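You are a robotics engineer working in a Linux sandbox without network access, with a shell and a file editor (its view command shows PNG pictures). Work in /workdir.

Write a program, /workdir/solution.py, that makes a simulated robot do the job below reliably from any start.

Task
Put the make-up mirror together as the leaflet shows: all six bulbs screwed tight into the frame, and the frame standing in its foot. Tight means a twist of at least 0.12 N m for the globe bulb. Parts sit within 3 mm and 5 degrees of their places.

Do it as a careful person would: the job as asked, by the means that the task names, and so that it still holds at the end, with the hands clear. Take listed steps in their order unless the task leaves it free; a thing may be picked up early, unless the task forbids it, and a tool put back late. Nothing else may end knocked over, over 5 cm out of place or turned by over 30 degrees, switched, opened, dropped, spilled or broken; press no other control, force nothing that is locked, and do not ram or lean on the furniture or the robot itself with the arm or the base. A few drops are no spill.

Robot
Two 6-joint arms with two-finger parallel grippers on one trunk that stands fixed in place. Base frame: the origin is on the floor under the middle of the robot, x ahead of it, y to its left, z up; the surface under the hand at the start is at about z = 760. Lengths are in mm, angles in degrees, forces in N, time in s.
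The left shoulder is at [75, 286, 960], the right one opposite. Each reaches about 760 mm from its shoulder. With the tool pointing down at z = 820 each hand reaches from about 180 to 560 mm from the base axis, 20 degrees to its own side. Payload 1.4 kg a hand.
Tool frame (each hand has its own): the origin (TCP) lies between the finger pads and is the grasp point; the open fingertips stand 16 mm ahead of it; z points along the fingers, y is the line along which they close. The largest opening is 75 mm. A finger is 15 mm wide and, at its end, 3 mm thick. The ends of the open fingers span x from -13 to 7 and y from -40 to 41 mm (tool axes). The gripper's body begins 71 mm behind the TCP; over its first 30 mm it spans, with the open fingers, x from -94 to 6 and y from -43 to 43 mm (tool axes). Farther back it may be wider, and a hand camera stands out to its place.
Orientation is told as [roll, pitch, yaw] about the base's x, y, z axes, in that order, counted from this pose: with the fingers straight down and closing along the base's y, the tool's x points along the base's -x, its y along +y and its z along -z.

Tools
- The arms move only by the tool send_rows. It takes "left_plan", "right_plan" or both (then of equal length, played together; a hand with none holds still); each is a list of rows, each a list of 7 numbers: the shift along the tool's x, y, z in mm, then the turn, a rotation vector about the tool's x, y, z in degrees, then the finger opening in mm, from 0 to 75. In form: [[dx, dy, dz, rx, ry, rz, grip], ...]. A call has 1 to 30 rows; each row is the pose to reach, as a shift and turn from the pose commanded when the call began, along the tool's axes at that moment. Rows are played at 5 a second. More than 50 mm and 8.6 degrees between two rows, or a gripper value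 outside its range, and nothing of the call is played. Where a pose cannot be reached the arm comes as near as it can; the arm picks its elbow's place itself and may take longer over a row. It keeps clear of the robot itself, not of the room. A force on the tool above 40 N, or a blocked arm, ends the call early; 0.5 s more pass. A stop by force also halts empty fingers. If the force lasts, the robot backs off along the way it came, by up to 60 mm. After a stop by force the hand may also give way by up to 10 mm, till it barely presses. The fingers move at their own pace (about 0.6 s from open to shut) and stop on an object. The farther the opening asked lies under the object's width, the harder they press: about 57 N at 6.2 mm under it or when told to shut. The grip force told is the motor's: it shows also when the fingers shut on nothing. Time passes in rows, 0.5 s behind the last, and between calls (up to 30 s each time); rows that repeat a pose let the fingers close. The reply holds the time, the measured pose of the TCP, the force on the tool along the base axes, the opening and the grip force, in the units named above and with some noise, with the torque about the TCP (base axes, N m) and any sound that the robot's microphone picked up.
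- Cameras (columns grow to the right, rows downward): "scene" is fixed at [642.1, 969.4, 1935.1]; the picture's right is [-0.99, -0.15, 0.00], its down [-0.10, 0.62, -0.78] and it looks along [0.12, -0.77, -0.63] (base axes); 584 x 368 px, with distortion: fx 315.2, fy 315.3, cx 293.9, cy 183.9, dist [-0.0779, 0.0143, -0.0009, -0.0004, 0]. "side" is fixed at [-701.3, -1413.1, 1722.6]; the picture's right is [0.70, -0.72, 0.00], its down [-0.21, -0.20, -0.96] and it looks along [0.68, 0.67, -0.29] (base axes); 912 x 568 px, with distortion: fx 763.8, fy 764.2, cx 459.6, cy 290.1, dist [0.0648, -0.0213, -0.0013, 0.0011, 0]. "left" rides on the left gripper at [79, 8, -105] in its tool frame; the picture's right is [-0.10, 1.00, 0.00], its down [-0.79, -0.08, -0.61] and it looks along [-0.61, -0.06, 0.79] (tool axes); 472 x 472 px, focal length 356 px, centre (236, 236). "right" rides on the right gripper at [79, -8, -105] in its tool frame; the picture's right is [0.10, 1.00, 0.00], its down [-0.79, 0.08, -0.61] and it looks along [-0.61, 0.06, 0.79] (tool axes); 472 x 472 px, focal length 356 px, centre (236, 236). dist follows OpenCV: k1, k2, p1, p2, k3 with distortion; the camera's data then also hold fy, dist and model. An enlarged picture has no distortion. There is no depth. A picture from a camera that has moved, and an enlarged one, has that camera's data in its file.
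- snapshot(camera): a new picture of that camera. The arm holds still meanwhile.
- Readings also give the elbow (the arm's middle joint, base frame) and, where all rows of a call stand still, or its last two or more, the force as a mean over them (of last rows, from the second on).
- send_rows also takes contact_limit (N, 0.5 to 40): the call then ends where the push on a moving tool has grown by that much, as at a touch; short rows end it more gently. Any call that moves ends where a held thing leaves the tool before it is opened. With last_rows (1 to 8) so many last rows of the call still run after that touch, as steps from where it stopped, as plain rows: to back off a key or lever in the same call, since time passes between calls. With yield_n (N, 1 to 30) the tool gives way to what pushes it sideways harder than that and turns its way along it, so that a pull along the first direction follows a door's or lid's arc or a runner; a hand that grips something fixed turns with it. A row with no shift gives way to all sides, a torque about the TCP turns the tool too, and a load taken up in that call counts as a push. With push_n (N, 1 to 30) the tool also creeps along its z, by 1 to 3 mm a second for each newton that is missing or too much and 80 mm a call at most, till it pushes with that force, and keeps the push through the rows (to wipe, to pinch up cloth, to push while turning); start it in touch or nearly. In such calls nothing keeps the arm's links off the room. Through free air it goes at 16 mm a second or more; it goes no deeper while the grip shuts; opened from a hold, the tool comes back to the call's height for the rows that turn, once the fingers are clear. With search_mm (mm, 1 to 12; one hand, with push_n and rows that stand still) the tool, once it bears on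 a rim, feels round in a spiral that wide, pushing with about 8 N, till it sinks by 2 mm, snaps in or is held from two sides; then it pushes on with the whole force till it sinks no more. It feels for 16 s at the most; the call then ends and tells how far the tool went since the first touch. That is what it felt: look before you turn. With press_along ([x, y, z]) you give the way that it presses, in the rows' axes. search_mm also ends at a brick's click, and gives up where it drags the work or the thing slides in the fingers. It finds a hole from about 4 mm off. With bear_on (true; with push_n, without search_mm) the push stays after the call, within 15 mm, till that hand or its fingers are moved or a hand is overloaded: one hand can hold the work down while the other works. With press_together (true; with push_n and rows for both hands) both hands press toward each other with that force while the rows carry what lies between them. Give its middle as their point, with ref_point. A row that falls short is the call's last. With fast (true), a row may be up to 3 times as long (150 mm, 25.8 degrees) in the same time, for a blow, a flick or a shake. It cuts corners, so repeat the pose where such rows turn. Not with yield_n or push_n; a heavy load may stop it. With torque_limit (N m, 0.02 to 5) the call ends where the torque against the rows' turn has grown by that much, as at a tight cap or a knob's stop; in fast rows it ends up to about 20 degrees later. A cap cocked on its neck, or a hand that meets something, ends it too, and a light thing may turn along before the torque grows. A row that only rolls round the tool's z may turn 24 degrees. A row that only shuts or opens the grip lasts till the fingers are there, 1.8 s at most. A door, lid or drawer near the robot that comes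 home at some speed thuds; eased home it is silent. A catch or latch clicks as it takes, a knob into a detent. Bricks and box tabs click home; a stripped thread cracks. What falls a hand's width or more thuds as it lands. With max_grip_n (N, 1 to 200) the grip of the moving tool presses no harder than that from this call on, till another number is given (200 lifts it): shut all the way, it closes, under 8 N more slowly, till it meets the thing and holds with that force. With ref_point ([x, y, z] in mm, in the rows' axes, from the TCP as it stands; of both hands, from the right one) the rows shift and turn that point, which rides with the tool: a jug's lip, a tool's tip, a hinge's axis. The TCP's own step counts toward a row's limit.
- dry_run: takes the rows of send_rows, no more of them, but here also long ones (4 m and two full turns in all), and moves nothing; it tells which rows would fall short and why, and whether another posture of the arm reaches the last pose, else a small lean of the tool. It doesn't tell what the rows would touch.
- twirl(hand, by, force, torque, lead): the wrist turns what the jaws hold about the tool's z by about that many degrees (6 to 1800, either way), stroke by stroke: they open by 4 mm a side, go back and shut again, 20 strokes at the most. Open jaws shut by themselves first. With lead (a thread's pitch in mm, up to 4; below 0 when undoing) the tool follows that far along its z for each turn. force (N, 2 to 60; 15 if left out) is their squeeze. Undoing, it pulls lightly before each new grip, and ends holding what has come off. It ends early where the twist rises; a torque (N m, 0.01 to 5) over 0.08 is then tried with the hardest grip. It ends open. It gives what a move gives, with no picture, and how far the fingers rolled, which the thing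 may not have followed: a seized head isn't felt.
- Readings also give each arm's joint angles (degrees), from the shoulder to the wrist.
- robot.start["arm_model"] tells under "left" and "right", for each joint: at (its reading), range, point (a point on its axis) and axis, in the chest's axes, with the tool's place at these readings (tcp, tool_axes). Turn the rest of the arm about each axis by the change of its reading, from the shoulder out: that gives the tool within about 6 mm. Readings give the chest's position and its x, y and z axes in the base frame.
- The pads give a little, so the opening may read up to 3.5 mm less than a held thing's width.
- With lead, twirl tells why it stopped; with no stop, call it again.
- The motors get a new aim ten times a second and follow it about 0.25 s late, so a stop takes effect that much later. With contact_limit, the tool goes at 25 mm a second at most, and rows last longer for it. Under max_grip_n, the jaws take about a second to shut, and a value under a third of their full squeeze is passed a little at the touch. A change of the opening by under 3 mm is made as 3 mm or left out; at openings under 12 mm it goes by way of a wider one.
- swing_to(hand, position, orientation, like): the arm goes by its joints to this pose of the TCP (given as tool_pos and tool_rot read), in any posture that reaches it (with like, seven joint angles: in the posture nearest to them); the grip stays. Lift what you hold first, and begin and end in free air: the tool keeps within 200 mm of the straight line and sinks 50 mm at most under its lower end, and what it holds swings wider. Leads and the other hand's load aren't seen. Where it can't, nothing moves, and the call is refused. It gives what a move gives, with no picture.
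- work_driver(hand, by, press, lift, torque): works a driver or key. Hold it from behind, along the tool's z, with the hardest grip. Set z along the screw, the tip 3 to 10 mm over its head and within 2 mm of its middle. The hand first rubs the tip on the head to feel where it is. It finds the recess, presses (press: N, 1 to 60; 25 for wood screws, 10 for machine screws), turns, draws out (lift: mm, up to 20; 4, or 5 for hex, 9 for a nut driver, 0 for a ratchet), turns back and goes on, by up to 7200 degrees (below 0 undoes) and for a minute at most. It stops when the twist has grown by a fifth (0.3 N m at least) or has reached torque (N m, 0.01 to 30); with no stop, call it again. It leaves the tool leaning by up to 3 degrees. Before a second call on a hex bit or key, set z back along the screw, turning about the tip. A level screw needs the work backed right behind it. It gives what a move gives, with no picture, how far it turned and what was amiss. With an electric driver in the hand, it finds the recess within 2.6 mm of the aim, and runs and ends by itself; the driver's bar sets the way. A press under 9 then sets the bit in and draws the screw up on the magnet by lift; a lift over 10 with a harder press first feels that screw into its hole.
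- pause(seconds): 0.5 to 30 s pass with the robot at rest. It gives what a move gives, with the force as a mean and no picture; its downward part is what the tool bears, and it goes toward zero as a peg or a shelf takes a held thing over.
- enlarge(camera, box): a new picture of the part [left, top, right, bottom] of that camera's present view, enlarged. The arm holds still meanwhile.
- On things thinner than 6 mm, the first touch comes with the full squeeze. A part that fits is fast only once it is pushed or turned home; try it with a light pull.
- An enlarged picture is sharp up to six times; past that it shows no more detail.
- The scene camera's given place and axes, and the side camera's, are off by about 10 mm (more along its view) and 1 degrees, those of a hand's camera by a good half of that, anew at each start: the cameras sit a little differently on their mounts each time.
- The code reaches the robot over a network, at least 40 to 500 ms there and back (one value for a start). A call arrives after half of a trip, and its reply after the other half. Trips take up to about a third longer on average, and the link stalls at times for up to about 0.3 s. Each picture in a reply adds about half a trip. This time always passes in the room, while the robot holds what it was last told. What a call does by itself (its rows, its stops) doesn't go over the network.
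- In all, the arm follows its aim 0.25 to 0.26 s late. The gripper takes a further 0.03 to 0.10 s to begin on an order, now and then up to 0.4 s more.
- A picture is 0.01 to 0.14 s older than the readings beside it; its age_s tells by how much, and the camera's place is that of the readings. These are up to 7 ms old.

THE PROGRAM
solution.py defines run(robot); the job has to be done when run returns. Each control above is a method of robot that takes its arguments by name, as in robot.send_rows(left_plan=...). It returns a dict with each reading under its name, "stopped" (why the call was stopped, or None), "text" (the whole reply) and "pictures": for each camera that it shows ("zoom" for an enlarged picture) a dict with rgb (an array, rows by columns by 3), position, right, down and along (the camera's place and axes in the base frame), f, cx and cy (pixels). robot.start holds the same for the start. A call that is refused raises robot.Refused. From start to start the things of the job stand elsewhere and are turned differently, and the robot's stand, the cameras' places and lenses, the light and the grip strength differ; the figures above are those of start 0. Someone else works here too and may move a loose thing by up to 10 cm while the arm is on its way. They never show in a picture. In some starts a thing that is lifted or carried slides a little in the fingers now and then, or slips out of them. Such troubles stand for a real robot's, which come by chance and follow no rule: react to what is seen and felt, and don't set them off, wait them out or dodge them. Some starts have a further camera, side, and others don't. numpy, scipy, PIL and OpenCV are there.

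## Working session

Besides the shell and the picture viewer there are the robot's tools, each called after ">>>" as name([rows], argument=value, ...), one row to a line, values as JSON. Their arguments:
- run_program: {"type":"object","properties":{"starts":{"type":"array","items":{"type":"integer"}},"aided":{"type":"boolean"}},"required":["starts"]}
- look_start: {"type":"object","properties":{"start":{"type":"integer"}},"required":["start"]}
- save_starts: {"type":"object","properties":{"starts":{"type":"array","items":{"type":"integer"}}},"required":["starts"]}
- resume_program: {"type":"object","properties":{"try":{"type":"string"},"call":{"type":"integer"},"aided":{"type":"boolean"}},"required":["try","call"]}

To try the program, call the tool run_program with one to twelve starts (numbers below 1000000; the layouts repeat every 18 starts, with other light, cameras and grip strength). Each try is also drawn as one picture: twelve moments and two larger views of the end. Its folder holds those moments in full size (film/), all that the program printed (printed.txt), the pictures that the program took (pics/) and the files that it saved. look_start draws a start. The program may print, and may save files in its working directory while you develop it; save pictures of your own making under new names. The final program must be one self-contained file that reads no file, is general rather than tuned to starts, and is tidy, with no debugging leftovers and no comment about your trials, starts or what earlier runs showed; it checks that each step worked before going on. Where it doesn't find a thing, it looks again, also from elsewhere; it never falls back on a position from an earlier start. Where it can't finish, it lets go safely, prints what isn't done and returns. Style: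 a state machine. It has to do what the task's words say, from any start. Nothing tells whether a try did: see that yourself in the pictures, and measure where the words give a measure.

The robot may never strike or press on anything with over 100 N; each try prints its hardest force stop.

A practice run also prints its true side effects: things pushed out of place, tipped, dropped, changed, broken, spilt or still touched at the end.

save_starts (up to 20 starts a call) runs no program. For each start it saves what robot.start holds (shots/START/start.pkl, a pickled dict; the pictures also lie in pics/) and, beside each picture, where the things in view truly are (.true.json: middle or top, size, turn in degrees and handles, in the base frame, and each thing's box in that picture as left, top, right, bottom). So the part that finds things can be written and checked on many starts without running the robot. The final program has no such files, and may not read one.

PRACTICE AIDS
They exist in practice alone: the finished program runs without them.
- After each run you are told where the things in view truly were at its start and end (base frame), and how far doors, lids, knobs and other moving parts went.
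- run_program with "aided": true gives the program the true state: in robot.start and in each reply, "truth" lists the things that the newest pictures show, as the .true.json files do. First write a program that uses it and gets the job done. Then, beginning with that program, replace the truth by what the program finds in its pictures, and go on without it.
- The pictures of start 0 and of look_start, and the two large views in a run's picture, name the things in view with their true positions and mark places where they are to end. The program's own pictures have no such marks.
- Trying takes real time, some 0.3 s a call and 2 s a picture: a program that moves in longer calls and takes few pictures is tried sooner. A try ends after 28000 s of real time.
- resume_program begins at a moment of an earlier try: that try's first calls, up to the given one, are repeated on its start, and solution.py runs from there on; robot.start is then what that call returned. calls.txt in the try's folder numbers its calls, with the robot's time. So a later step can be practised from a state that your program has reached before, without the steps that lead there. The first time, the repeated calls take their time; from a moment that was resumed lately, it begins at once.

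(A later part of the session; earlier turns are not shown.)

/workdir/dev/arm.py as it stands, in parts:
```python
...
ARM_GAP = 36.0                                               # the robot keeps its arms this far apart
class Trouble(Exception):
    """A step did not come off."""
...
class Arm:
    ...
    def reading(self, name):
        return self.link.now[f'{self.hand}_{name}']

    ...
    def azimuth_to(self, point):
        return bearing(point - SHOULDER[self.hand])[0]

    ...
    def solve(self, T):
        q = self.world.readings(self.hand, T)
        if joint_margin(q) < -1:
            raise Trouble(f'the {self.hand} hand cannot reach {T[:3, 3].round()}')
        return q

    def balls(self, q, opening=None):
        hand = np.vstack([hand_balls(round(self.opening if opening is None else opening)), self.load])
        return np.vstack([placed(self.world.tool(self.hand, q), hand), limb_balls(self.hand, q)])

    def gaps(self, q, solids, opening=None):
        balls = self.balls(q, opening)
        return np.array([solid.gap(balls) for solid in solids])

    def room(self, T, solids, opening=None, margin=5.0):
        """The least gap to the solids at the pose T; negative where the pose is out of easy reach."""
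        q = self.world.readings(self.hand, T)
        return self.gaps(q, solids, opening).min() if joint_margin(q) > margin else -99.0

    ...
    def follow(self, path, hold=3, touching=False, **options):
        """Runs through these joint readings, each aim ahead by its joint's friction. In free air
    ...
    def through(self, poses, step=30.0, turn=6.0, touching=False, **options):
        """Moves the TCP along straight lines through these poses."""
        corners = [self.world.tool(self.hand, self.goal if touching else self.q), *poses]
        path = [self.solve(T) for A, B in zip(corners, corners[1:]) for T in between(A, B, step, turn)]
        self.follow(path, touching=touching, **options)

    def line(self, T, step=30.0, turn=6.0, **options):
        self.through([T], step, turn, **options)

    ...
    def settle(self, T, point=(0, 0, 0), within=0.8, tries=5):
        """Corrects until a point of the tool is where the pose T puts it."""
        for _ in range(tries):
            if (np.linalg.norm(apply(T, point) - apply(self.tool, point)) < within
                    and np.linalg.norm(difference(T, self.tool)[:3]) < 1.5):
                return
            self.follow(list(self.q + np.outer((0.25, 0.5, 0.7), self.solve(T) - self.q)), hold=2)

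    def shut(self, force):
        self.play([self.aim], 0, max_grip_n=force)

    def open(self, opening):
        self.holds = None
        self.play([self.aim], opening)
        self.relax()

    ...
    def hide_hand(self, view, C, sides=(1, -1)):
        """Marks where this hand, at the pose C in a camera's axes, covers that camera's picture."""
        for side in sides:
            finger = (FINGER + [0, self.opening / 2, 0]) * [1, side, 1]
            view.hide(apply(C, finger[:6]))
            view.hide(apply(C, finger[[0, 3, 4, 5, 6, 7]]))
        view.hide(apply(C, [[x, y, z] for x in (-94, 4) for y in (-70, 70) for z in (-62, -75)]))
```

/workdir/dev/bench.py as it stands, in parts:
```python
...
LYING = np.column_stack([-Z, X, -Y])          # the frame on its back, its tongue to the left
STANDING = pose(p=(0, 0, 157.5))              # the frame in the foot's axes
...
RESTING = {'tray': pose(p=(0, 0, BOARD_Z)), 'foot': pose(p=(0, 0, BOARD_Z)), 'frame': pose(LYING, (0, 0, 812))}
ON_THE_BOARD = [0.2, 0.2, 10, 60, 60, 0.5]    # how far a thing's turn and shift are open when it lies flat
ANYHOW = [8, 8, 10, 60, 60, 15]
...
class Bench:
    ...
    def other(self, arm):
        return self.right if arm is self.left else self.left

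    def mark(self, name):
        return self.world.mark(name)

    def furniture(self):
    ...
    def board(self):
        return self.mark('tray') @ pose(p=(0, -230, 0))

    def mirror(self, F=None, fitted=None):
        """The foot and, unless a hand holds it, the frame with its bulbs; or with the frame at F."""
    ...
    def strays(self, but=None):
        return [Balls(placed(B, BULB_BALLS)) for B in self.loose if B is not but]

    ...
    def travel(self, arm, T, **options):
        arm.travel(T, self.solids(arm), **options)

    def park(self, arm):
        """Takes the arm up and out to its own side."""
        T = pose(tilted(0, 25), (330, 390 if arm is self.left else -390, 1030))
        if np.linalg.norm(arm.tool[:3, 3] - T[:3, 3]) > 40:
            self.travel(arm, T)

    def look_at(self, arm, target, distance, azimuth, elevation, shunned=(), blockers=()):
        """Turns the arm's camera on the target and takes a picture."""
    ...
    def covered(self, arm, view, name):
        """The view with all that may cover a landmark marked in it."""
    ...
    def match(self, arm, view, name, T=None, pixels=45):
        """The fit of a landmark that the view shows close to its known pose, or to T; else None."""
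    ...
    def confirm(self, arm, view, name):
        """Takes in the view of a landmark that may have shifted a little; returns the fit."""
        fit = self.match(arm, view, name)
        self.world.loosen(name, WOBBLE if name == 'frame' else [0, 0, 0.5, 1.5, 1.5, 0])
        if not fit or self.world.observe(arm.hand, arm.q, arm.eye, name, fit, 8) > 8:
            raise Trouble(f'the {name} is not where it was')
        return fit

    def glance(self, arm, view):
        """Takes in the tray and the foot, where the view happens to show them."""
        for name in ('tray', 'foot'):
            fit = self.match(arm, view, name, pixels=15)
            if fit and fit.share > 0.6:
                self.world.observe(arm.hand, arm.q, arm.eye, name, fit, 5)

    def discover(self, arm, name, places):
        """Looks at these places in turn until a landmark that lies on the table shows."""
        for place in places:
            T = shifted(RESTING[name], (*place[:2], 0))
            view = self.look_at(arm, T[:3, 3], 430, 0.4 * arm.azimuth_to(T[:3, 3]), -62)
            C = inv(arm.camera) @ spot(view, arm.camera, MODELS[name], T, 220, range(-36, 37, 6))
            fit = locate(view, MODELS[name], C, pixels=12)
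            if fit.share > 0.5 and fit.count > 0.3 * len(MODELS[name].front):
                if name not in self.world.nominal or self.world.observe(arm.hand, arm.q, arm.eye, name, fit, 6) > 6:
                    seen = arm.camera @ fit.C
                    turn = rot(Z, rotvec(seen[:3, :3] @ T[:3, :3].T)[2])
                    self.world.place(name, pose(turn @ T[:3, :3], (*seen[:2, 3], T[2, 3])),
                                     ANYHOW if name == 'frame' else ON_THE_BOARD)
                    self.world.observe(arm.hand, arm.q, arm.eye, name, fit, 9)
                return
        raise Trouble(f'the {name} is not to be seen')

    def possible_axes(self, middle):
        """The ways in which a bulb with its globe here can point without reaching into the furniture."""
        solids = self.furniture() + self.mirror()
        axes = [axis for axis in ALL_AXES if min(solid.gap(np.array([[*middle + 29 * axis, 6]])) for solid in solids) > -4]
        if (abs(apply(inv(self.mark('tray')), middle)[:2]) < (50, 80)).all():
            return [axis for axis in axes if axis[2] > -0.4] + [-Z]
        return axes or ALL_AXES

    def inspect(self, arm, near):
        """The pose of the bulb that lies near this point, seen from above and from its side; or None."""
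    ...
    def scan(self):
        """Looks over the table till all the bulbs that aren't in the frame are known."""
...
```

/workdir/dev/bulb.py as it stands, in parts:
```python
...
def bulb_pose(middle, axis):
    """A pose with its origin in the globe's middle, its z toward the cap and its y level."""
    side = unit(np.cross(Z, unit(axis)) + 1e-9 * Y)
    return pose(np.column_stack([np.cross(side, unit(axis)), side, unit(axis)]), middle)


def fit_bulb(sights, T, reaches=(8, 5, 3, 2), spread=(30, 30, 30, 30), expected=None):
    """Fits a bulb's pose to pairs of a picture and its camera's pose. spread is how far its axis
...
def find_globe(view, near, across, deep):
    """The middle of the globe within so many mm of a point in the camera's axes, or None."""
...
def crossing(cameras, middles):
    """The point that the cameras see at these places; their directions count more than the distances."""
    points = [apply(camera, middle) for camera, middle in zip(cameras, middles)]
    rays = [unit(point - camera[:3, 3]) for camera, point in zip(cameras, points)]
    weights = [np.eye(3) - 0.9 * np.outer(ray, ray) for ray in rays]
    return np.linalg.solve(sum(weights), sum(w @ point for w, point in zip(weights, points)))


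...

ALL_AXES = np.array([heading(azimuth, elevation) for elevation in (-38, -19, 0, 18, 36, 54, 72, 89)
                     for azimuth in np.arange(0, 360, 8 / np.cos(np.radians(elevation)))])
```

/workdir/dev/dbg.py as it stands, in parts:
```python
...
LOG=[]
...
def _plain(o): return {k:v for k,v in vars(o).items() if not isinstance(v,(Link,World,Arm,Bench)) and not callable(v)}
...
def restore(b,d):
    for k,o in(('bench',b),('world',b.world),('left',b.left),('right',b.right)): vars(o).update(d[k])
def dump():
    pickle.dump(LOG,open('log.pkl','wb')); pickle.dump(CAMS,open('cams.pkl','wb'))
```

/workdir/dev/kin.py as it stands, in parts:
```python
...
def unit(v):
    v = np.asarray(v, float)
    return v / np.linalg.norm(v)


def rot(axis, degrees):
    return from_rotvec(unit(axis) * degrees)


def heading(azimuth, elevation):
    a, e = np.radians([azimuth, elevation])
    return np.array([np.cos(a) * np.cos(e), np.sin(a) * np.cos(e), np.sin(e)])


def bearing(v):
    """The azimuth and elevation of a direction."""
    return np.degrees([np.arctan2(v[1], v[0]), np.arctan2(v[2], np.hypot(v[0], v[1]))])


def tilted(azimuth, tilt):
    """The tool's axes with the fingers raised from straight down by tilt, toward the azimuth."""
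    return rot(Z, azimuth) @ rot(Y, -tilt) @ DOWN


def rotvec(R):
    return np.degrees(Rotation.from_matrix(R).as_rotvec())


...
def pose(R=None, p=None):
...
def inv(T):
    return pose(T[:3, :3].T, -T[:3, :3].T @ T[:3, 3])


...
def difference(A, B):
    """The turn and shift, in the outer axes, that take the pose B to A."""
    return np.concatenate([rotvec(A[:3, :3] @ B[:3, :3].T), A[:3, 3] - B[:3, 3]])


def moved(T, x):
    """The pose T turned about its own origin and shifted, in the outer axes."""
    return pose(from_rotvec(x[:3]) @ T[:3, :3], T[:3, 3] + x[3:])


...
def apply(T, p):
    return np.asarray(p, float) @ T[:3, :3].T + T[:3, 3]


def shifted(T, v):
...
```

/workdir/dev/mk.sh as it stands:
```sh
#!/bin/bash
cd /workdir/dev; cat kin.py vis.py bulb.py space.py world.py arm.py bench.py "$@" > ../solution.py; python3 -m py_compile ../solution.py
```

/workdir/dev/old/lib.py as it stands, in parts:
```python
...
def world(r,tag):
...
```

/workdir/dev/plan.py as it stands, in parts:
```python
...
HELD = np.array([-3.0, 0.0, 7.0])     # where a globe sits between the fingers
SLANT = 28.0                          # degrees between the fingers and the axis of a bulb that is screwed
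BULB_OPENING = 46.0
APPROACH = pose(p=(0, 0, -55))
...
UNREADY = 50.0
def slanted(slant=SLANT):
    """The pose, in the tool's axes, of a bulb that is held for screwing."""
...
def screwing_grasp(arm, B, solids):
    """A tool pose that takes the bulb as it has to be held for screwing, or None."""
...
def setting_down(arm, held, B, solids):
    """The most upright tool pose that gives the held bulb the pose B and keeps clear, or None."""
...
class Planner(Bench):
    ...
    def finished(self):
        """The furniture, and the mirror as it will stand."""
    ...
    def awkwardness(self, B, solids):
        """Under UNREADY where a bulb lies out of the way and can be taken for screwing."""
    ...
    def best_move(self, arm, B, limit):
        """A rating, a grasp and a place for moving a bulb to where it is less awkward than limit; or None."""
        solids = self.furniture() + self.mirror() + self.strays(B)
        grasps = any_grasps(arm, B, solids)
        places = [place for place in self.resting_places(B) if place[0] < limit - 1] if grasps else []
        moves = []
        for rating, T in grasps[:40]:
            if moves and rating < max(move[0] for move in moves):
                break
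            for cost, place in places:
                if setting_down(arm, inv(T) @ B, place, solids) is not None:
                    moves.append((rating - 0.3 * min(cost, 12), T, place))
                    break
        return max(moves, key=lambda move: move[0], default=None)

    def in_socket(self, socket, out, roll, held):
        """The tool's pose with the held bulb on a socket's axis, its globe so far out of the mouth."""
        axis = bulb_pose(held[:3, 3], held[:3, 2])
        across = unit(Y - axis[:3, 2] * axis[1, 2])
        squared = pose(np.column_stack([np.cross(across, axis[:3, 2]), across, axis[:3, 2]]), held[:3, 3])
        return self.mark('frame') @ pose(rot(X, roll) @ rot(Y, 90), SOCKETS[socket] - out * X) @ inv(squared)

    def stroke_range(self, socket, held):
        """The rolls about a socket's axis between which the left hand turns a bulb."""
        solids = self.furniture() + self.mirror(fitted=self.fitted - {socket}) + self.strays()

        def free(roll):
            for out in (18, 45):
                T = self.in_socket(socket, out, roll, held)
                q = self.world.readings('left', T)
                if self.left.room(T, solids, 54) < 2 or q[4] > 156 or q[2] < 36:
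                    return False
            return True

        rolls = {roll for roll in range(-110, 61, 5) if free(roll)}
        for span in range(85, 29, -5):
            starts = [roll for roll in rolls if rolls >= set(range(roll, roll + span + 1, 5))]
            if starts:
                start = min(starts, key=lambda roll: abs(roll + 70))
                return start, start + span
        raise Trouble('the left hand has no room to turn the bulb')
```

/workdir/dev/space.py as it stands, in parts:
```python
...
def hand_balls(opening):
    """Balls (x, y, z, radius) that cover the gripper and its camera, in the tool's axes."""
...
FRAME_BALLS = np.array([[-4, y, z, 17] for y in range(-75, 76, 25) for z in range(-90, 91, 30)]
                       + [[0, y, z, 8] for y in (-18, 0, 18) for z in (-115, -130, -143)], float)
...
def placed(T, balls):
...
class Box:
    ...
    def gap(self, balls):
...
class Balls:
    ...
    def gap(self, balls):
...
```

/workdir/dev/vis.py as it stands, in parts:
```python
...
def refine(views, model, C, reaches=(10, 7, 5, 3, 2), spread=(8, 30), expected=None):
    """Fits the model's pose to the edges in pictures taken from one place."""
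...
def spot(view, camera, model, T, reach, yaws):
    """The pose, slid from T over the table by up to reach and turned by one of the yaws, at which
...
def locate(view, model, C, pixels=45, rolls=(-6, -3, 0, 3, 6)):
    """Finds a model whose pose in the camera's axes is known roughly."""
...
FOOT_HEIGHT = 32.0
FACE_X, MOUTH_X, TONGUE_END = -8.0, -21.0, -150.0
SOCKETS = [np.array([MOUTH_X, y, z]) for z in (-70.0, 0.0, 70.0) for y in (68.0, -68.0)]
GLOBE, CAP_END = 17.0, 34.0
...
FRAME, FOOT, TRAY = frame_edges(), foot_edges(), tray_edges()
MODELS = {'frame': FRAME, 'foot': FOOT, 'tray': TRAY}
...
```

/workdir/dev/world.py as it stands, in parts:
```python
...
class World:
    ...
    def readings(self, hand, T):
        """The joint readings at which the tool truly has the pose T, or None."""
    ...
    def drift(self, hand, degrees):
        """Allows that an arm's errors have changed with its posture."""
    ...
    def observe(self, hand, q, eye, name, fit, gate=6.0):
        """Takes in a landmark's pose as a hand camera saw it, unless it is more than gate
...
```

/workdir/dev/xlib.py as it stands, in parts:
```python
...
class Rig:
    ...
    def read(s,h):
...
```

```bash
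cd /workdir/dev; python3 - <<'P'
s=open('plan.py').read()
a=s.index('    def in_socket(')
b=s.index('    def stroke_range(')
s=s[:a]+'''    def urgency(self, B):
        """Low for a bulb that is hemmed in by the tray or the foot, but not by other bulbs."""
        globe = np.array([[*B[:3, 3], GLOBE]])
        fixed, movable = ([solid.gap(globe) for solid in solids] for solids in (self.furniture()[-1:] + self.mirror(), self.strays(B)))
        return min(30, *fixed) - 1.5 * min([25, *movable])

    def on_axis(self, socket, out):
        """The point on a socket's axis so far out of its mouth."""
        return apply(self.mark('frame'), SOCKETS[socket] - out * X)

    def facing(self, point, roll, held):
        """The tool's pose that has the held bulb's globe at the point, and its axis square to the frame."""
        axis = held[:3, 2]
        across = unit(Y - axis * axis[1])
        return (pose(self.mark('frame')[:3, :3] @ rot(X, roll) @ rot(Y, 90), point)
                @ inv(pose(np.column_stack([np.cross(across, axis), across, axis]), held[:3, 3])))

'''+s[b:]
s=s.replace("T = self.in_socket(socket, out, roll, held)","T = self.facing(self.on_axis(socket, out), roll, held)")
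s=s.replace("self.left.room(T, solids, 54)","self.left.room(T, solids, ROLL_OPENING)").replace("BULB_OPENING = 46.0","BULB_OPENING, ROLL_OPENING = 46.0, 54.0")
open('plan.py','w').write(s)
s=open('bench.py').read()
a=s.index('    def discover('); b=s.index('    def possible_axes(')
s=s[:a]+'''    def discover(self, arm, name, places, resting=None):
        """Looks at these places in turn till a landmark shows that rests in its usual way, or in this one."""
        for place in places:
            T = shifted(RESTING[name] if resting is None else resting, (*place[:2], 0))
            view = self.look_at(arm, T[:3, 3], 430, 0.4 * arm.azimuth_to(T[:3, 3]), -62 if resting is None else -30)
            C = inv(arm.camera) @ spot(view, arm.camera, MODELS[name], T, 220, range(-36, 37, 6))
            fit = locate(view, MODELS[name], C, pixels=12)
            if fit.share > 0.5 and fit.count > 0.3 * len(MODELS[name].front):
                if name not in self.world.nominal or self.world.observe(arm.hand, arm.q, arm.eye, name, fit, 6) > 6:
                    seen = arm.camera @ fit.C
                    turn = rot(Z, rotvec(seen[:3, :3] @ T[:3, :3].T)[2])
                    self.world.place(name, pose(turn @ T[:3, :3], (*seen[:2, 3], T[2, 3])),
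                                     ANYHOW if name == 'frame' else ON_THE_BOARD)
                    self.world.observe(arm.hand, arm.q, arm.eye, name, fit, 9)
                return
        raise Trouble(f'the {name} is not to be seen')

    def globe(self, arm, near, across, view=None):
        """The place of the globe that the arm's camera shows near this point."""
        middle = find_globe(view or arm.view(), apply(inv(arm.camera), near), across, 8)
        if middle is None:
            raise Trouble('the bulb is not where it should be')
        return apply(arm.camera, middle)

'''+s[b:]
open('bench.py','w').write(s)
P
cat > job.py <<'P'


# ---------------------------------------------------------------- handling the bulbs

CARRY_GRIP, TURN_GRIP = 15.0, 6.0
THREAD_START, SEATED = 30.0, 24.2     # how far a globe's middle is out of the socket's mouth
TWIST_RISE = 0.14                     # N m over the twist of a bulb that still turns freely


class Handler(Planner):
    """The moves that the states are made of."""

    def look_again(self, arm, B):
        """Inspects a loose bulb anew and returns its present pose."""
        self.park(self.other(arm))
        seen = self.inspect(arm, B[:3, 3])
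        if seen is None:
            raise Trouble('a bulb is no longer where it lay')
        self.loose = [seen if known is B else known for known in self.loose]
        return seen

    def pick(self, arm, B, T):
        """Takes up the bulb at the pose B, with the tool at about T."""
        arm.grip, middle, held = BULB_OPENING, B[:3, 3], inv(T) @ B
        self.travel(arm, T @ APPROACH)
        for back, step, across in ((16, 10, 12), (0, 4, 6)):
            seen = self.globe(arm, middle, across)
            ray = unit(seen - arm.camera[:3, 3])
            middle = seen - 0.4 * ray * (ray @ (seen - middle))
            T = shifted(T, middle - apply(T, held[:3, 3]))
            arm.line(T @ pose(p=-back * Z), step)
        arm.settle(T, within=1.2, tries=2)
        arm.shut(CARRY_GRIP)
        if not 28 < arm.opening < 37:
            raise Trouble('the fingers missed the globe')
        arm.holds, arm.held = 'bulb', held
        self.loose = [known for known in self.loose if known is not B]
        arm.line(shifted(T, 50 * Z), 14)
        self.check_hold(arm)

    def check_hold(self, arm, view=None):
        """Finds the globe between the fingers anew."""
        middle = self.globe(arm, apply(arm.tool, arm.held[:3, 3]), 9, view)
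        arm.held = pose(arm.held[:3, :3], apply(inv(arm.tool), middle))

    def put_down(self, arm, place, T):
        """Lays the held bulb at the pose place, with the tool at about T."""
        self.travel(arm, shifted(T, 35 * Z))
        view = arm.view()
        self.glance(arm, view)
        self.check_hold(arm, view)
        T = shifted(T, place[:3, 3] + Z - apply(T, arm.held[:3, 3]))
        arm.through([shifted(T, 15 * Z), T], 5)
        arm.settle(T, within=1.2, tries=2)
        arm.open(BULB_OPENING)
        arm.line(arm.tool @ APPROACH, 12)
        self.loose.append(pose(place[:3, :3], self.globe(arm, place[:3, 3], 14)))

    def watch(self, socket, held):
        """Sets the right camera to see a socket from the side, past the left hand."""
        first, last = self.stroke_range(socket, held)
        poses = [self.facing(self.on_axis(socket, out), roll, held) for out in (22, 75) for roll in (first, (first + last) / 2, last)]
        sweep = [self.left.balls(q) for q in (self.world.readings('left', T) for T in poses) if q is not None]
        body = Balls(placed(poses[0], hand_balls(46)[hand_balls(46)[:, 2] < -35]), 10)
        view = self.look_at(self.right, self.on_axis(socket, 20), 300, 64, -15, [Balls(np.vstack(sweep), ARM_GAP)], [body])
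        self.confirm(self.right, view, 'frame')

    def side_view(self, socket):
        """An enlarged picture of a socket from the right camera, and that camera's pose in the frame's axes."""
        view = self.right.view()
        fit = self.match(self.right, view, 'frame')
        if not fit:
            raise Trouble('the frame is not where it was')
        zoom = self.right.zoom(view, self.on_axis(socket, 20), 100)
        C = refine([self.covered(self.right, each, 'frame') for each in (view, zoom)], FRAME, fit.C, (4, 3, 2, 2)).C
        hand = C @ inv(self.mark('frame')) @ self.left.tool
        self.left.hide_hand(zoom, hand, [np.sign(inv(hand)[1, 3])])
        return zoom, inv(C)

    def depth(self, socket):
        """How far the globe of the bulb in a socket is out of the mouth."""
        zoom, camera = self.side_view(socket)
        middle = find_globe(zoom, apply(inv(camera), SOCKETS[socket] - 28 * X), 10, 4)
        if middle is None:
            return np.inf
        ray = camera[:3, :3] @ middle
        return np.linalg.lstsq(np.column_stack([ray, X]), SOCKETS[socket] - camera[:3, 3], rcond=None)[0][1]

    def measure_hold(self, socket, rolls):
        """Shows the held bulb to the right camera at these rolls to find its axis. Returns how far
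        the socket seems to shift, by the left arm's errors, from the last roll to the first."""
        arm, normals, sights = self.left, [], []
        for roll in rolls:
            arm.line(self.facing(self.on_axis(socket, 50), roll, arm.held), 15)
            self.world.drift('left', 0.3)
            view = arm.view()
            sights.append((arm.q, apply(inv(arm.eye) @ self.confirm(arm, view, 'frame').C, SOCKETS[socket])))
            self.check_hold(arm, view)
            zoom, camera = self.side_view(socket)
            tool = inv(self.mark('frame')) @ arm.tool
            normals.append(tool[:3, :3].T @ axis_plane(zoom, camera, tool @ arm.held))
        axis = unit(np.linalg.solve(np.eye(3) + 25 * sum(np.outer(n, n) for n in normals), arm.held[:3, 2]))
        arm.held = bulb_pose(arm.held[:3, 3], axis)
        if abs(axis[1]) > 0.25 or not 14 < np.degrees(np.arctan2(-axis[0], axis[2])) < 45:
            raise Trouble('the bulb sits askew in the fingers')
        return np.subtract(*[apply(self.world.tool('left', q), mouth) for q, mouth in sights])

    def line_up(self, socket, roll):
        """Brings the cap's tip just before the socket's mouth. Returns the left arm's error there."""
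        arm, error, out = self.left, np.zeros(3), CAP_END + 6
        for _ in range(4):
            T = self.facing(self.on_axis(socket, out) + error, roll, arm.held)
            arm.line(T, 4, 3)
            arm.settle(T, apply(arm.held, CAP_END * Z), 0.6)
            view = arm.view()
            self.check_hold(arm, view)
            fit = self.match(arm, view, 'frame', pixels=15)
            zoom, camera = self.side_view(socket)
            believed = apply(arm.tool, arm.held[:3, 3])
            middle = find_globe(zoom, apply(inv(self.mark('frame') @ camera), believed - error), 8, 4)
            if not fit or middle is None:
                raise Trouble('the bulb is not to be seen before its socket')
            seen = crossing([inv(fit.C), camera], [apply(arm.eye, arm.held[:3, 3]), middle])
            error = believed - apply(self.mark('frame'), seen)
            if np.linalg.norm((seen - SOCKETS[socket])[1:]) < 1.0:
                break
        return error

    def roll(self, rolls, points, held, **options):
        """Rolls the left hand about the axis of a bulb whose globe goes from the first point to the second."""
        n = int(abs(rolls[1] - rolls[0]) / 6.2) + 2
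        poses = [self.facing(point, roll, held) for point, roll in zip(np.linspace(*points, n), np.linspace(*rolls, n))]
        self.left.follow([self.left.solve(T) for T in poses[1:]], **options)

    def back_off(self, arm):
        """Draws a hand back out of what it is close to."""
        if arm.gaps(arm.q, self.furniture() + self.mirror() + self.strays()).min() < 12:
            ways = [arm.tool @ APPROACH, shifted(arm.tool, 50 * Z)]
            if arm.holds == 'bulb':
                ways = [shifted(arm.tool, -45 * (arm.tool @ arm.held)[:3, 2]), *ways]
            arm.line(max(ways, key=lambda T: min(arm.room(T, self.solids(arm), margin=0), 12)), 10)


# ---------------------------------------------------------------- the job

COLLAR_GRASP = pose(tilted(0, 70), (-10.3, -68, 0)) @ pose(p=(1.5, 0, -15.5))   # the tool in the frame's axes
TONGUE_CORNER = pose(p=(0, -25, TONGUE_END))
SLOT_DEPTH = 24.5
ORDER = (1, 3, 5, 0, 2, 4)            # the right column first, each from the bottom up
TRAY_PLACES = [(465, 210), (380, 300), (560, 120), (560, 300), (380, 120)]
MOST_TROUBLES, MOST_MOVES = 14, 30


class Job(Handler):
    """The state machine: a state is a method that does one step and returns the next state."""

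    def __init__(self, robot):
        super().__init__(robot)
        self.standing, self.tight = False, set()
        self.twists = {socket: [] for socket in ORDER}
        self.arm = self.bulb = self.socket = self.lay_at = None     # what the next state works on
        self.troubles = self.moves = 0

    def run(self, state):
        while state:
            try:
                state = state()
            except Trouble as trouble:
                print(f'{state.__name__}: {trouble}')
                self.troubles += 1
                state = self.recover if self.troubles < MOST_TROUBLES else self.give_up

    def around(self, name, offset):
        """Places at which to look for a thing that belongs at this offset on the board."""
        usual = apply(self.board, offset)
        first = self.mark(name)[:3, 3] if name in self.world.nominal else usual
        return [first, usual + (-70, 70, 0), usual + (-70, -70, 0), usual]

    def survey(self):
        for arm in (self.left, self.right):
            if arm.eye is None:
                arm.view()
            self.park(arm)
        if 'tray' not in self.world.nominal:
            self.discover(self.left, 'tray', TRAY_PLACES)
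        self.discover(self.left, 'tray', self.around('tray', (0, 230, 0)))
        if self.standing:
            self.find_standing()
        else:
            self.discover(self.left, 'foot', self.around('foot', (60, 0, 0)))
            self.park(self.left)
            self.discover(self.right, 'foot', self.around('foot', (60, 0, 0)))
            self.discover(self.right, 'frame', self.around('frame', (0, -250, 0)))
        self.scan()
        return self.choose

    def find_standing(self):
        """Finds the standing frame, and makes sure that it is all the way down in its foot."""
        self.discover(self.left, 'frame', self.around('frame', (60, 0, 0)), RESTING['foot'] @ STANDING)

    def choose(self):
        """Picks the next step: finish a bulb, lay the bulbs out, stand the frame, fit a bulb, check."""
        self.socket = next((k for k in ORDER if k not in self.tight), None)
        if self.socket is None:
            return self.check
        if self.socket in self.fitted:
            return self.screw
        solids = self.finished()
        if self.plan_move(lambda B: solids):
            return self.move_bulb
        if not self.standing:
            return self.take_frame
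        for self.bulb in sorted(self.loose, key=lambda B: B[0, 3]):
            if screwing_grasp(self.left, self.bulb, solids + self.strays(self.bulb)) is not None:
                return self.fetch
        if self.plan_move(lambda B: solids + self.strays(B)):
            return self.move_bulb
        raise Trouble('there is no bulb that can be taken')

    def plan_move(self, solids_for):
        """Whether a bulb that can't be taken for screwing among its solids can be laid better."""
        for self.bulb in sorted(self.loose, key=self.urgency) if self.moves < MOST_MOVES else []:
            self.limit = self.awkwardness(self.bulb, solids_for(self.bulb))
            for self.arm in (self.left, self.right):
                if self.limit >= UNREADY and self.best_move(self.arm, self.bulb, self.limit):
                    return True
        return False

    def move_bulb(self):
        self.moves += 1
        B = self.look_again(self.arm, self.bulb)
        move = self.best_move(self.arm, B, self.limit)
        if move:
            _, grasp, place, release = move
            self.pick(self.arm, B, grasp)
            self.put_down(self.arm, place, release)
        return self.choose

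    def take_frame(self):
        arm = self.right
        self.park(self.left)
        for azimuth in (25, -35):
            self.confirm(arm, self.look_at(arm, self.mark('frame')[:3, 3], 310, azimuth, -62), 'frame')
        arm.grip = 45.0
        self.travel(arm, shifted(self.mark('frame') @ COLLAR_GRASP, 70 * Z))
        for height, step in ((20, 15), (0, 6)):
            self.confirm(arm, arm.view(), 'frame')
            arm.line(shifted(self.mark('frame') @ COLLAR_GRASP, height * Z), step)
        self.lay_at = self.mark('frame') @ COLLAR_GRASP
        arm.settle(self.lay_at, within=1, tries=2)
        arm.shut(200)
        if not 19 < arm.opening < 26:
            raise Trouble('the fingers missed the collar')
        arm.holds, arm.held = 'frame', inv(COLLAR_GRASP)
        self.check_frame_hold()
        for T in self.carry_poses():
            self.carry(T)
        return self.stand_frame

    def carry_poses(self):
        """The right tool's poses on the way from the frame's rests to beside the foot."""
        halfway = pose(rot(Y, -50) @ LYING, apply(self.board, (-20, -250, 176))) @ pose(p=(15, 68, 0))
        return [shifted(self.lay_at, 55 * Z), halfway @ COLLAR_GRASP, pose(p=apply(self.board, (45, -150, 216))) @ COLLAR_GRASP]

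    def carry(self, T):
        self.travel(self.right, T, step=20, turn=4)
        self.check_frame_hold()

    def check_frame_hold(self):
        """Finds the frame's pose in the right hand anew."""
        arm = self.right
        fit = self.match(arm, arm.view(), 'frame', arm.tool @ arm.held)
        if not fit or not 19 < arm.opening < 26:
            raise Trouble('the frame has slipped')
        arm.held = inv(arm.eye) @ fit.C

    def watch_slot(self):
        """Sets the left camera to see the slot, and returns the foot's pose in that camera's axes."""
        arm = self.left
        final = self.mark('foot') @ STANDING
        shunned = [Balls(placed(shifted(final, up * Z), FRAME_BALLS), 15) for up in (0, 55)]
        shunned += [Balls(self.right.balls(self.right.solve(shifted(final @ COLLAR_GRASP, up * Z))), ARM_GAP) for up in (0, 55)]
        view = self.look_at(arm, apply(self.mark('foot'), (0, 0, 50)), 350, -55, -27, shunned)
        fit = self.confirm(arm, view, 'foot')
        views = [view, arm.zoom(view, apply(self.mark('foot'), (0, 0, 30)), 180)]
        return refine([self.covered(arm, each, 'foot') for each in views], FOOT, fit.C, (4, 3, 2, 2)).C

    def see_tongue(self, foot):
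        """Corrects the frame's pose in the right hand by what the left camera sees of it and the
        foot. Returns the frame's pose in the foot's axes."""
        arm, view = self.left, self.left.view()
        views = [view, arm.zoom(view, apply(self.mark('foot'), (0, 0, 45)), 180)]
        fit = self.match(arm, view, 'frame', self.right.tool @ self.right.held)
        now = refine([self.covered(arm, each, 'foot') for each in views], FOOT, foot, (8, 5, 3, 2), (0.5, 10))
        if not fit or now.share < 0.3:
            raise Trouble('the tongue is not to be seen over the slot')
        if np.linalg.norm(now.C[:3, 3] - foot[:3, 3]) > 2.5:
            foot[:] = now.C
        return inv(foot) @ refine([self.covered(arm, each, 'frame') for each in views], FRAME, fit.C, (4, 3, 2, 2)).C

    def stand_frame(self):
        """Sets one corner of the tongue into the slot, feels it home, and lowers the frame."""
        arm = self.right
        foot = self.watch_slot()

        def at(x, y, height, tilt):
            corner = pose(rot(X, tilt), (x, y - 25, FOOT_HEIGHT + height))
            return self.mark('foot') @ corner @ inv(TONGUE_CORNER) @ inv(arm.held)

        self.travel(arm, at(0, 5, 30, 0), step=20, turn=4)
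        for height in (14, 7, 4):
            arm.held = inv(arm.tool) @ self.mark('foot') @ self.see_tongue(foot)
            arm.line(at(0, 5, height, 6), 4, 2)
            arm.settle(at(0, 5, height, 6), (arm.held @ TONGUE_CORNER)[:3, 3], tries=3)
        feel = [(x, 5, -9, 6) for x in (0, 4, -4, 7, -7, 0)] + [(0, -4, -9, 6), (0, -4, -12, 0), (0, 0, -15, 0)]
        arm.through([at(*point) for point in feel], 2, 1, touching=True)
        if (self.see_tongue(foot) @ TONGUE_CORNER)[2, 3] > FOOT_HEIGHT - 4:
            raise Trouble('the tongue did not find the slot')
        arm.line(at(0, 0, -SLOT_DEPTH - 6, 0), 2, 1, touching=True)
        if self.see_tongue(foot)[2, 3] > STANDING[2, 3] + 4:
            raise Trouble('the tongue did not go down')
        arm.open(40)
        self.standing = True
        self.world.place('frame', self.mark('foot') @ STANDING, [2, 2, 1, 4, 4, 1])
        arm.line(arm.tool @ APPROACH, 10)
        self.park(arm)
        self.check_standing()
        return self.choose

    def check_standing(self):
        """Makes sure that the frame stands all the way down in its foot; returns the picture."""
        arm = self.left
        view = self.look_at(arm, apply(self.mark('foot'), (0, 0, 175)), 400, -30, -20)
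        foot, frame = self.confirm(arm, view, 'foot'), self.confirm(arm, view, 'frame')
        self.off = off = difference(inv(foot.C) @ frame.C @ pose(p=(0, 0, -130)), STANDING @ pose(p=(0, 0, -130)))
        if np.linalg.norm(off[:3]) > 5 or np.linalg.norm(off[4:]) > 4:
            raise Trouble('the frame does not sit right in its foot')
        return view

    def fetch(self):
        B = self.look_again(self.left, self.bulb)
        T = screwing_grasp(self.left, B, self.finished() + self.strays(B))
        if T is None:
            return self.choose
        self.pick(self.left, B, T)
        return self.start_bulb

    def start_bulb(self):
        """Sets the held bulb into its socket and gives it the first turn."""
        arm, socket = self.left, self.socket
        self.watch(socket, arm.held)
        first, last = self.stroke_range(socket, arm.held)
        self.travel(arm, self.facing(self.on_axis(socket, 75), last, arm.held))
        shift = self.measure_hold(socket, (last, first))
        first, last = self.stroke_range(socket, arm.held)
        pushed = THREAD_START - 2 - 0.045 * (SOCKETS[socket][2] + 137)      # the frame leans back through its play
        for _ in range(3):
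            error = self.line_up(socket, first)
            feel = [self.on_axis(socket, THREAD_START - 1) + 1.2 * heading(90, a) for a in range(0, 360, 90)]
            points = [self.on_axis(socket, CAP_END), *feel, self.on_axis(socket, pushed)]
            arm.through([self.facing(point + error, first, arm.held) for point in points], 1.5, touching=True)
            if self.depth(socket) < THREAD_START + 1.5:
                break
        else:
            raise Trouble('the cap does not go into the socket')
        arm.shut(TURN_GRIP)
        arm.holds = None
        self.fitted.add(socket)
        start = self.on_axis(socket, pushed) + error
        self.roll((first, last), (start, start + shift), arm.held, touching=True)
        arm.line(self.facing(self.on_axis(socket, THREAD_START - 2) + error + shift, last, arm.held), 2, touching=True)
        arm.open(ROLL_OPENING)
        return self.screw

    def screw(self):
        """Turns the bulb stroke by stroke, till it is seated and the fingers slip on it."""
        arm, socket, held = self.left, self.socket, slanted()
        first, last = self.stroke_range(socket, held)
        end = self.on_axis(socket, 27)
        if np.linalg.norm(apply(arm.tool, HELD) - end) > 25:
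            self.watch(socket, held)
            arm.grip = ROLL_OPENING
            self.travel(arm, self.facing(self.on_axis(socket, 85), last, held))
            view = arm.view()
            self.confirm(arm, view, 'frame')
            end = self.globe(arm, self.on_axis(socket, 27), 10, view)
        arm.line(self.facing(self.globe(arm, end, 12), last, held), 8, 3)
        inward, twists = self.mark('frame')[:3, 0], self.twists[socket]
        shift, grip, stiff, out = np.zeros(3), TURN_GRIP, False, np.inf
        for stroke in range(int(2400 / (last - first))):
            end = self.globe(arm, apply(arm.tool, HELD), 9)
            self.roll((last, first), (end, end - shift), held)
            start = self.globe(arm, apply(arm.tool, HELD), 9)
            shift = end - start - inward * (inward @ (end - start))
            arm.settle(self.facing(start, first, held), HELD, 0.8, 2)
            if stiff or stroke % 3 == 0:
                out = self.depth(socket)
            arm.shut(grip)
            self.roll((first, last), (start, start + shift + 1.5 * inward), held, touching=True)
            twists.append(-inward @ arm.reading('moment'))
            arm.open(ROLL_OPENING)
            was_stiff, stiff = stiff, twists[-1] > np.median(twists[:7]) + TWIST_RISE
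            if was_stiff and stiff and out < SEATED:
                self.tight.add(socket)
                arm.line(shifted(arm.tool, -55 * inward), 12)
                return self.choose
        raise Trouble('the bulb does not get tight')

    def check(self):
        self.park(self.right)
        self.check_standing()
        self.park(self.left)
        print('The mirror stands in its foot, with all six bulbs tight.')

    def recover(self):
        raise SystemExit

    def give_up(self):
        return None


def run(robot):
    job = Job(robot)
    job.run(job.survey)
P
python3 - <<'P'
s=open('plan.py').read()
s=s.replace('''                if setting_down(arm, inv(T) @ B, place, solids) is not None:
                    moves.append((rating - 0.3 * min(cost, 12), T, place))
''','''                release = setting_down(arm, inv(T) @ B, place, solids)
                if release is not None:
                    moves.append((rating - 0.3 * min(cost, 12), T, place, release))
''').replace('"""A rating, a grasp and a place for moving a bulb to where it is less awkward than limit; or None."""','"""A rating, grasp, place and release for laying a bulb less awkwardly than limit; or None."""')
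open('plan.py','w').write(s)
s=open('bulb.py').read()
s=s.replace('''ALL_AXES =''','''def axis_plane(view, camera, near):
    """The normal of the plane through the camera and the axis of the bulb that is near this pose."""
    sight = unit(near[:3, 3] - camera[:3, 3])
    starts = [moved(near, np.append(turn * sight, (0, 0, 0))) for turn in (0, -8, 8, -16, 16)]
    fits = [fit_bulb([(view, camera)], T, (20, 12, 8, 5, 3, 2), (8, 3, 3, 3)) for T in starts]
    T, _, stem = max(fits, key=lambda fit: fit[1] + 3 * fit[2])
    return unit(np.cross(T[:3, 2], T[:3, 3] - camera[:3, 3])) * (stem > 0.25)


ALL_AXES =''')
open('bulb.py','w').write(s)
P
cat > dbg2.py <<'P'

# ---- debugging of the job
def _wrap(cls,name,after=None):
    f=getattr(cls,name)
    def g(s,*a,**k):
        r=f(s,*a,**k)
        if after: after(s,r,*a,**k)
        return r
    g.__name__=name; setattr(cls,name,g)
def _b(j,B): return '(%d,%d,%d %d/%d)'%(*apply(inv(j.board),B[:3,3]).round(),*bearing(B[:3,2]).round())
def _p(*a): print(' ',f'#{len(LOG)}',*a)
_wrap(Job,'scan',lambda j,r:_p('scan',*[_b(j,B) for B in j.loose]))
_wrap(Job,'look_again',lambda j,r,arm,B:_p(arm.hand,'again',_b(j,B),_b(j,r)))
_wrap(Job,'pick',lambda j,r,arm,B,T:_p('picked',arm.held[:3,3],'meant',apply(inv(T),B[:3,3]),'open',arm.opening,'z',T[:3,2],'axis',arm.held[:3,2]))
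_wrap(Job,'put_down',lambda j,r,arm,pl,T:_p('put',_b(j,pl),j.loose[-1][:3,3]-pl[:3,3]))
_wrap(Job,'check_frame_hold',lambda j,r:_p('frame hold',difference(inv(j.right.held),COLLAR_GRASP),j.right.opening))
_wrap(Job,'see_tongue',lambda j,r,f:_p('tongue',difference(r@TONGUE_CORNER,pose(None,(0,-25,32))),'F',j.right.reading('ft_force')))
_wrap(Job,'check_standing',lambda j,r:_p('standing',j.off))
_wrap(Job,'watch',lambda j,r,k,h:_p('watch',k,bearing(j.on_axis(k,20)-j.right.camera[:3,3]),round(np.linalg.norm(j.on_axis(k,20)-j.right.camera[:3,3])),j.stroke_range(k,h)))
_wrap(Job,'measure_hold',lambda j,r,k,rolls:_p('hold',j.left.held[:3,3],'slant %.1f side %.1f'%(np.degrees(np.arctan2(-j.left.held[0,2],j.left.held[2,2])),np.degrees(j.left.held[1,2])),'shift',r))
_wrap(Job,'line_up',lambda j,r,k,roll:_p('lined up, error',r))
_wrap(Job,'depth',lambda j,r,k:_p('depth %.1f'%r))
_wrap(Job,'screw',lambda j,r:_p('twists',np.array(j.twists[j.socket])))
def _plainjob(j):
    d=_plain(j); d['arm']=j.arm and j.arm.hand; return d
def keepjob(j,state):
    n=len(LOG)+globals().get('BASE',0)
    pickle.dump(dict(bench=_plainjob(j),world=_plain(j.world),left=_plain(j.left),right=_plain(j.right),state=state,call=n),open(f'state_{n}.pkl','wb')); return n
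def _state(name):
    f=getattr(Job,name)
    def g(j):
        if name!='choose': print(name,'call',keepjob(j,name),'t',j.link.now['time_s'])
        return f(j)
    g.__name__=name; setattr(Job,name,g)
for _n in('survey','choose','move_bulb','take_frame','stand_frame','fetch','start_bulb','screw','check','recover','give_up','undo'):
    if hasattr(Job,_n): _state(_n)
def run(robot):
    global BASE
    j=Job(robot); state='survey'
    if 'STATE' in globals():
        restore(j,STATE); j.arm=j.arm and getattr(j,j.arm); state=STATE['state']; BASE=STATE['call']
    try: j.run(getattr(j,state))
    except SystemExit: pass
    finally: keepjob(j,'recover'); dump()
P
sed -i 's/bench.py "\$@"/bench.py plan.py job.py "$@"/' mk.sh; ./mk.sh dbg.py dbg2.py
```

```text
(no output)
```

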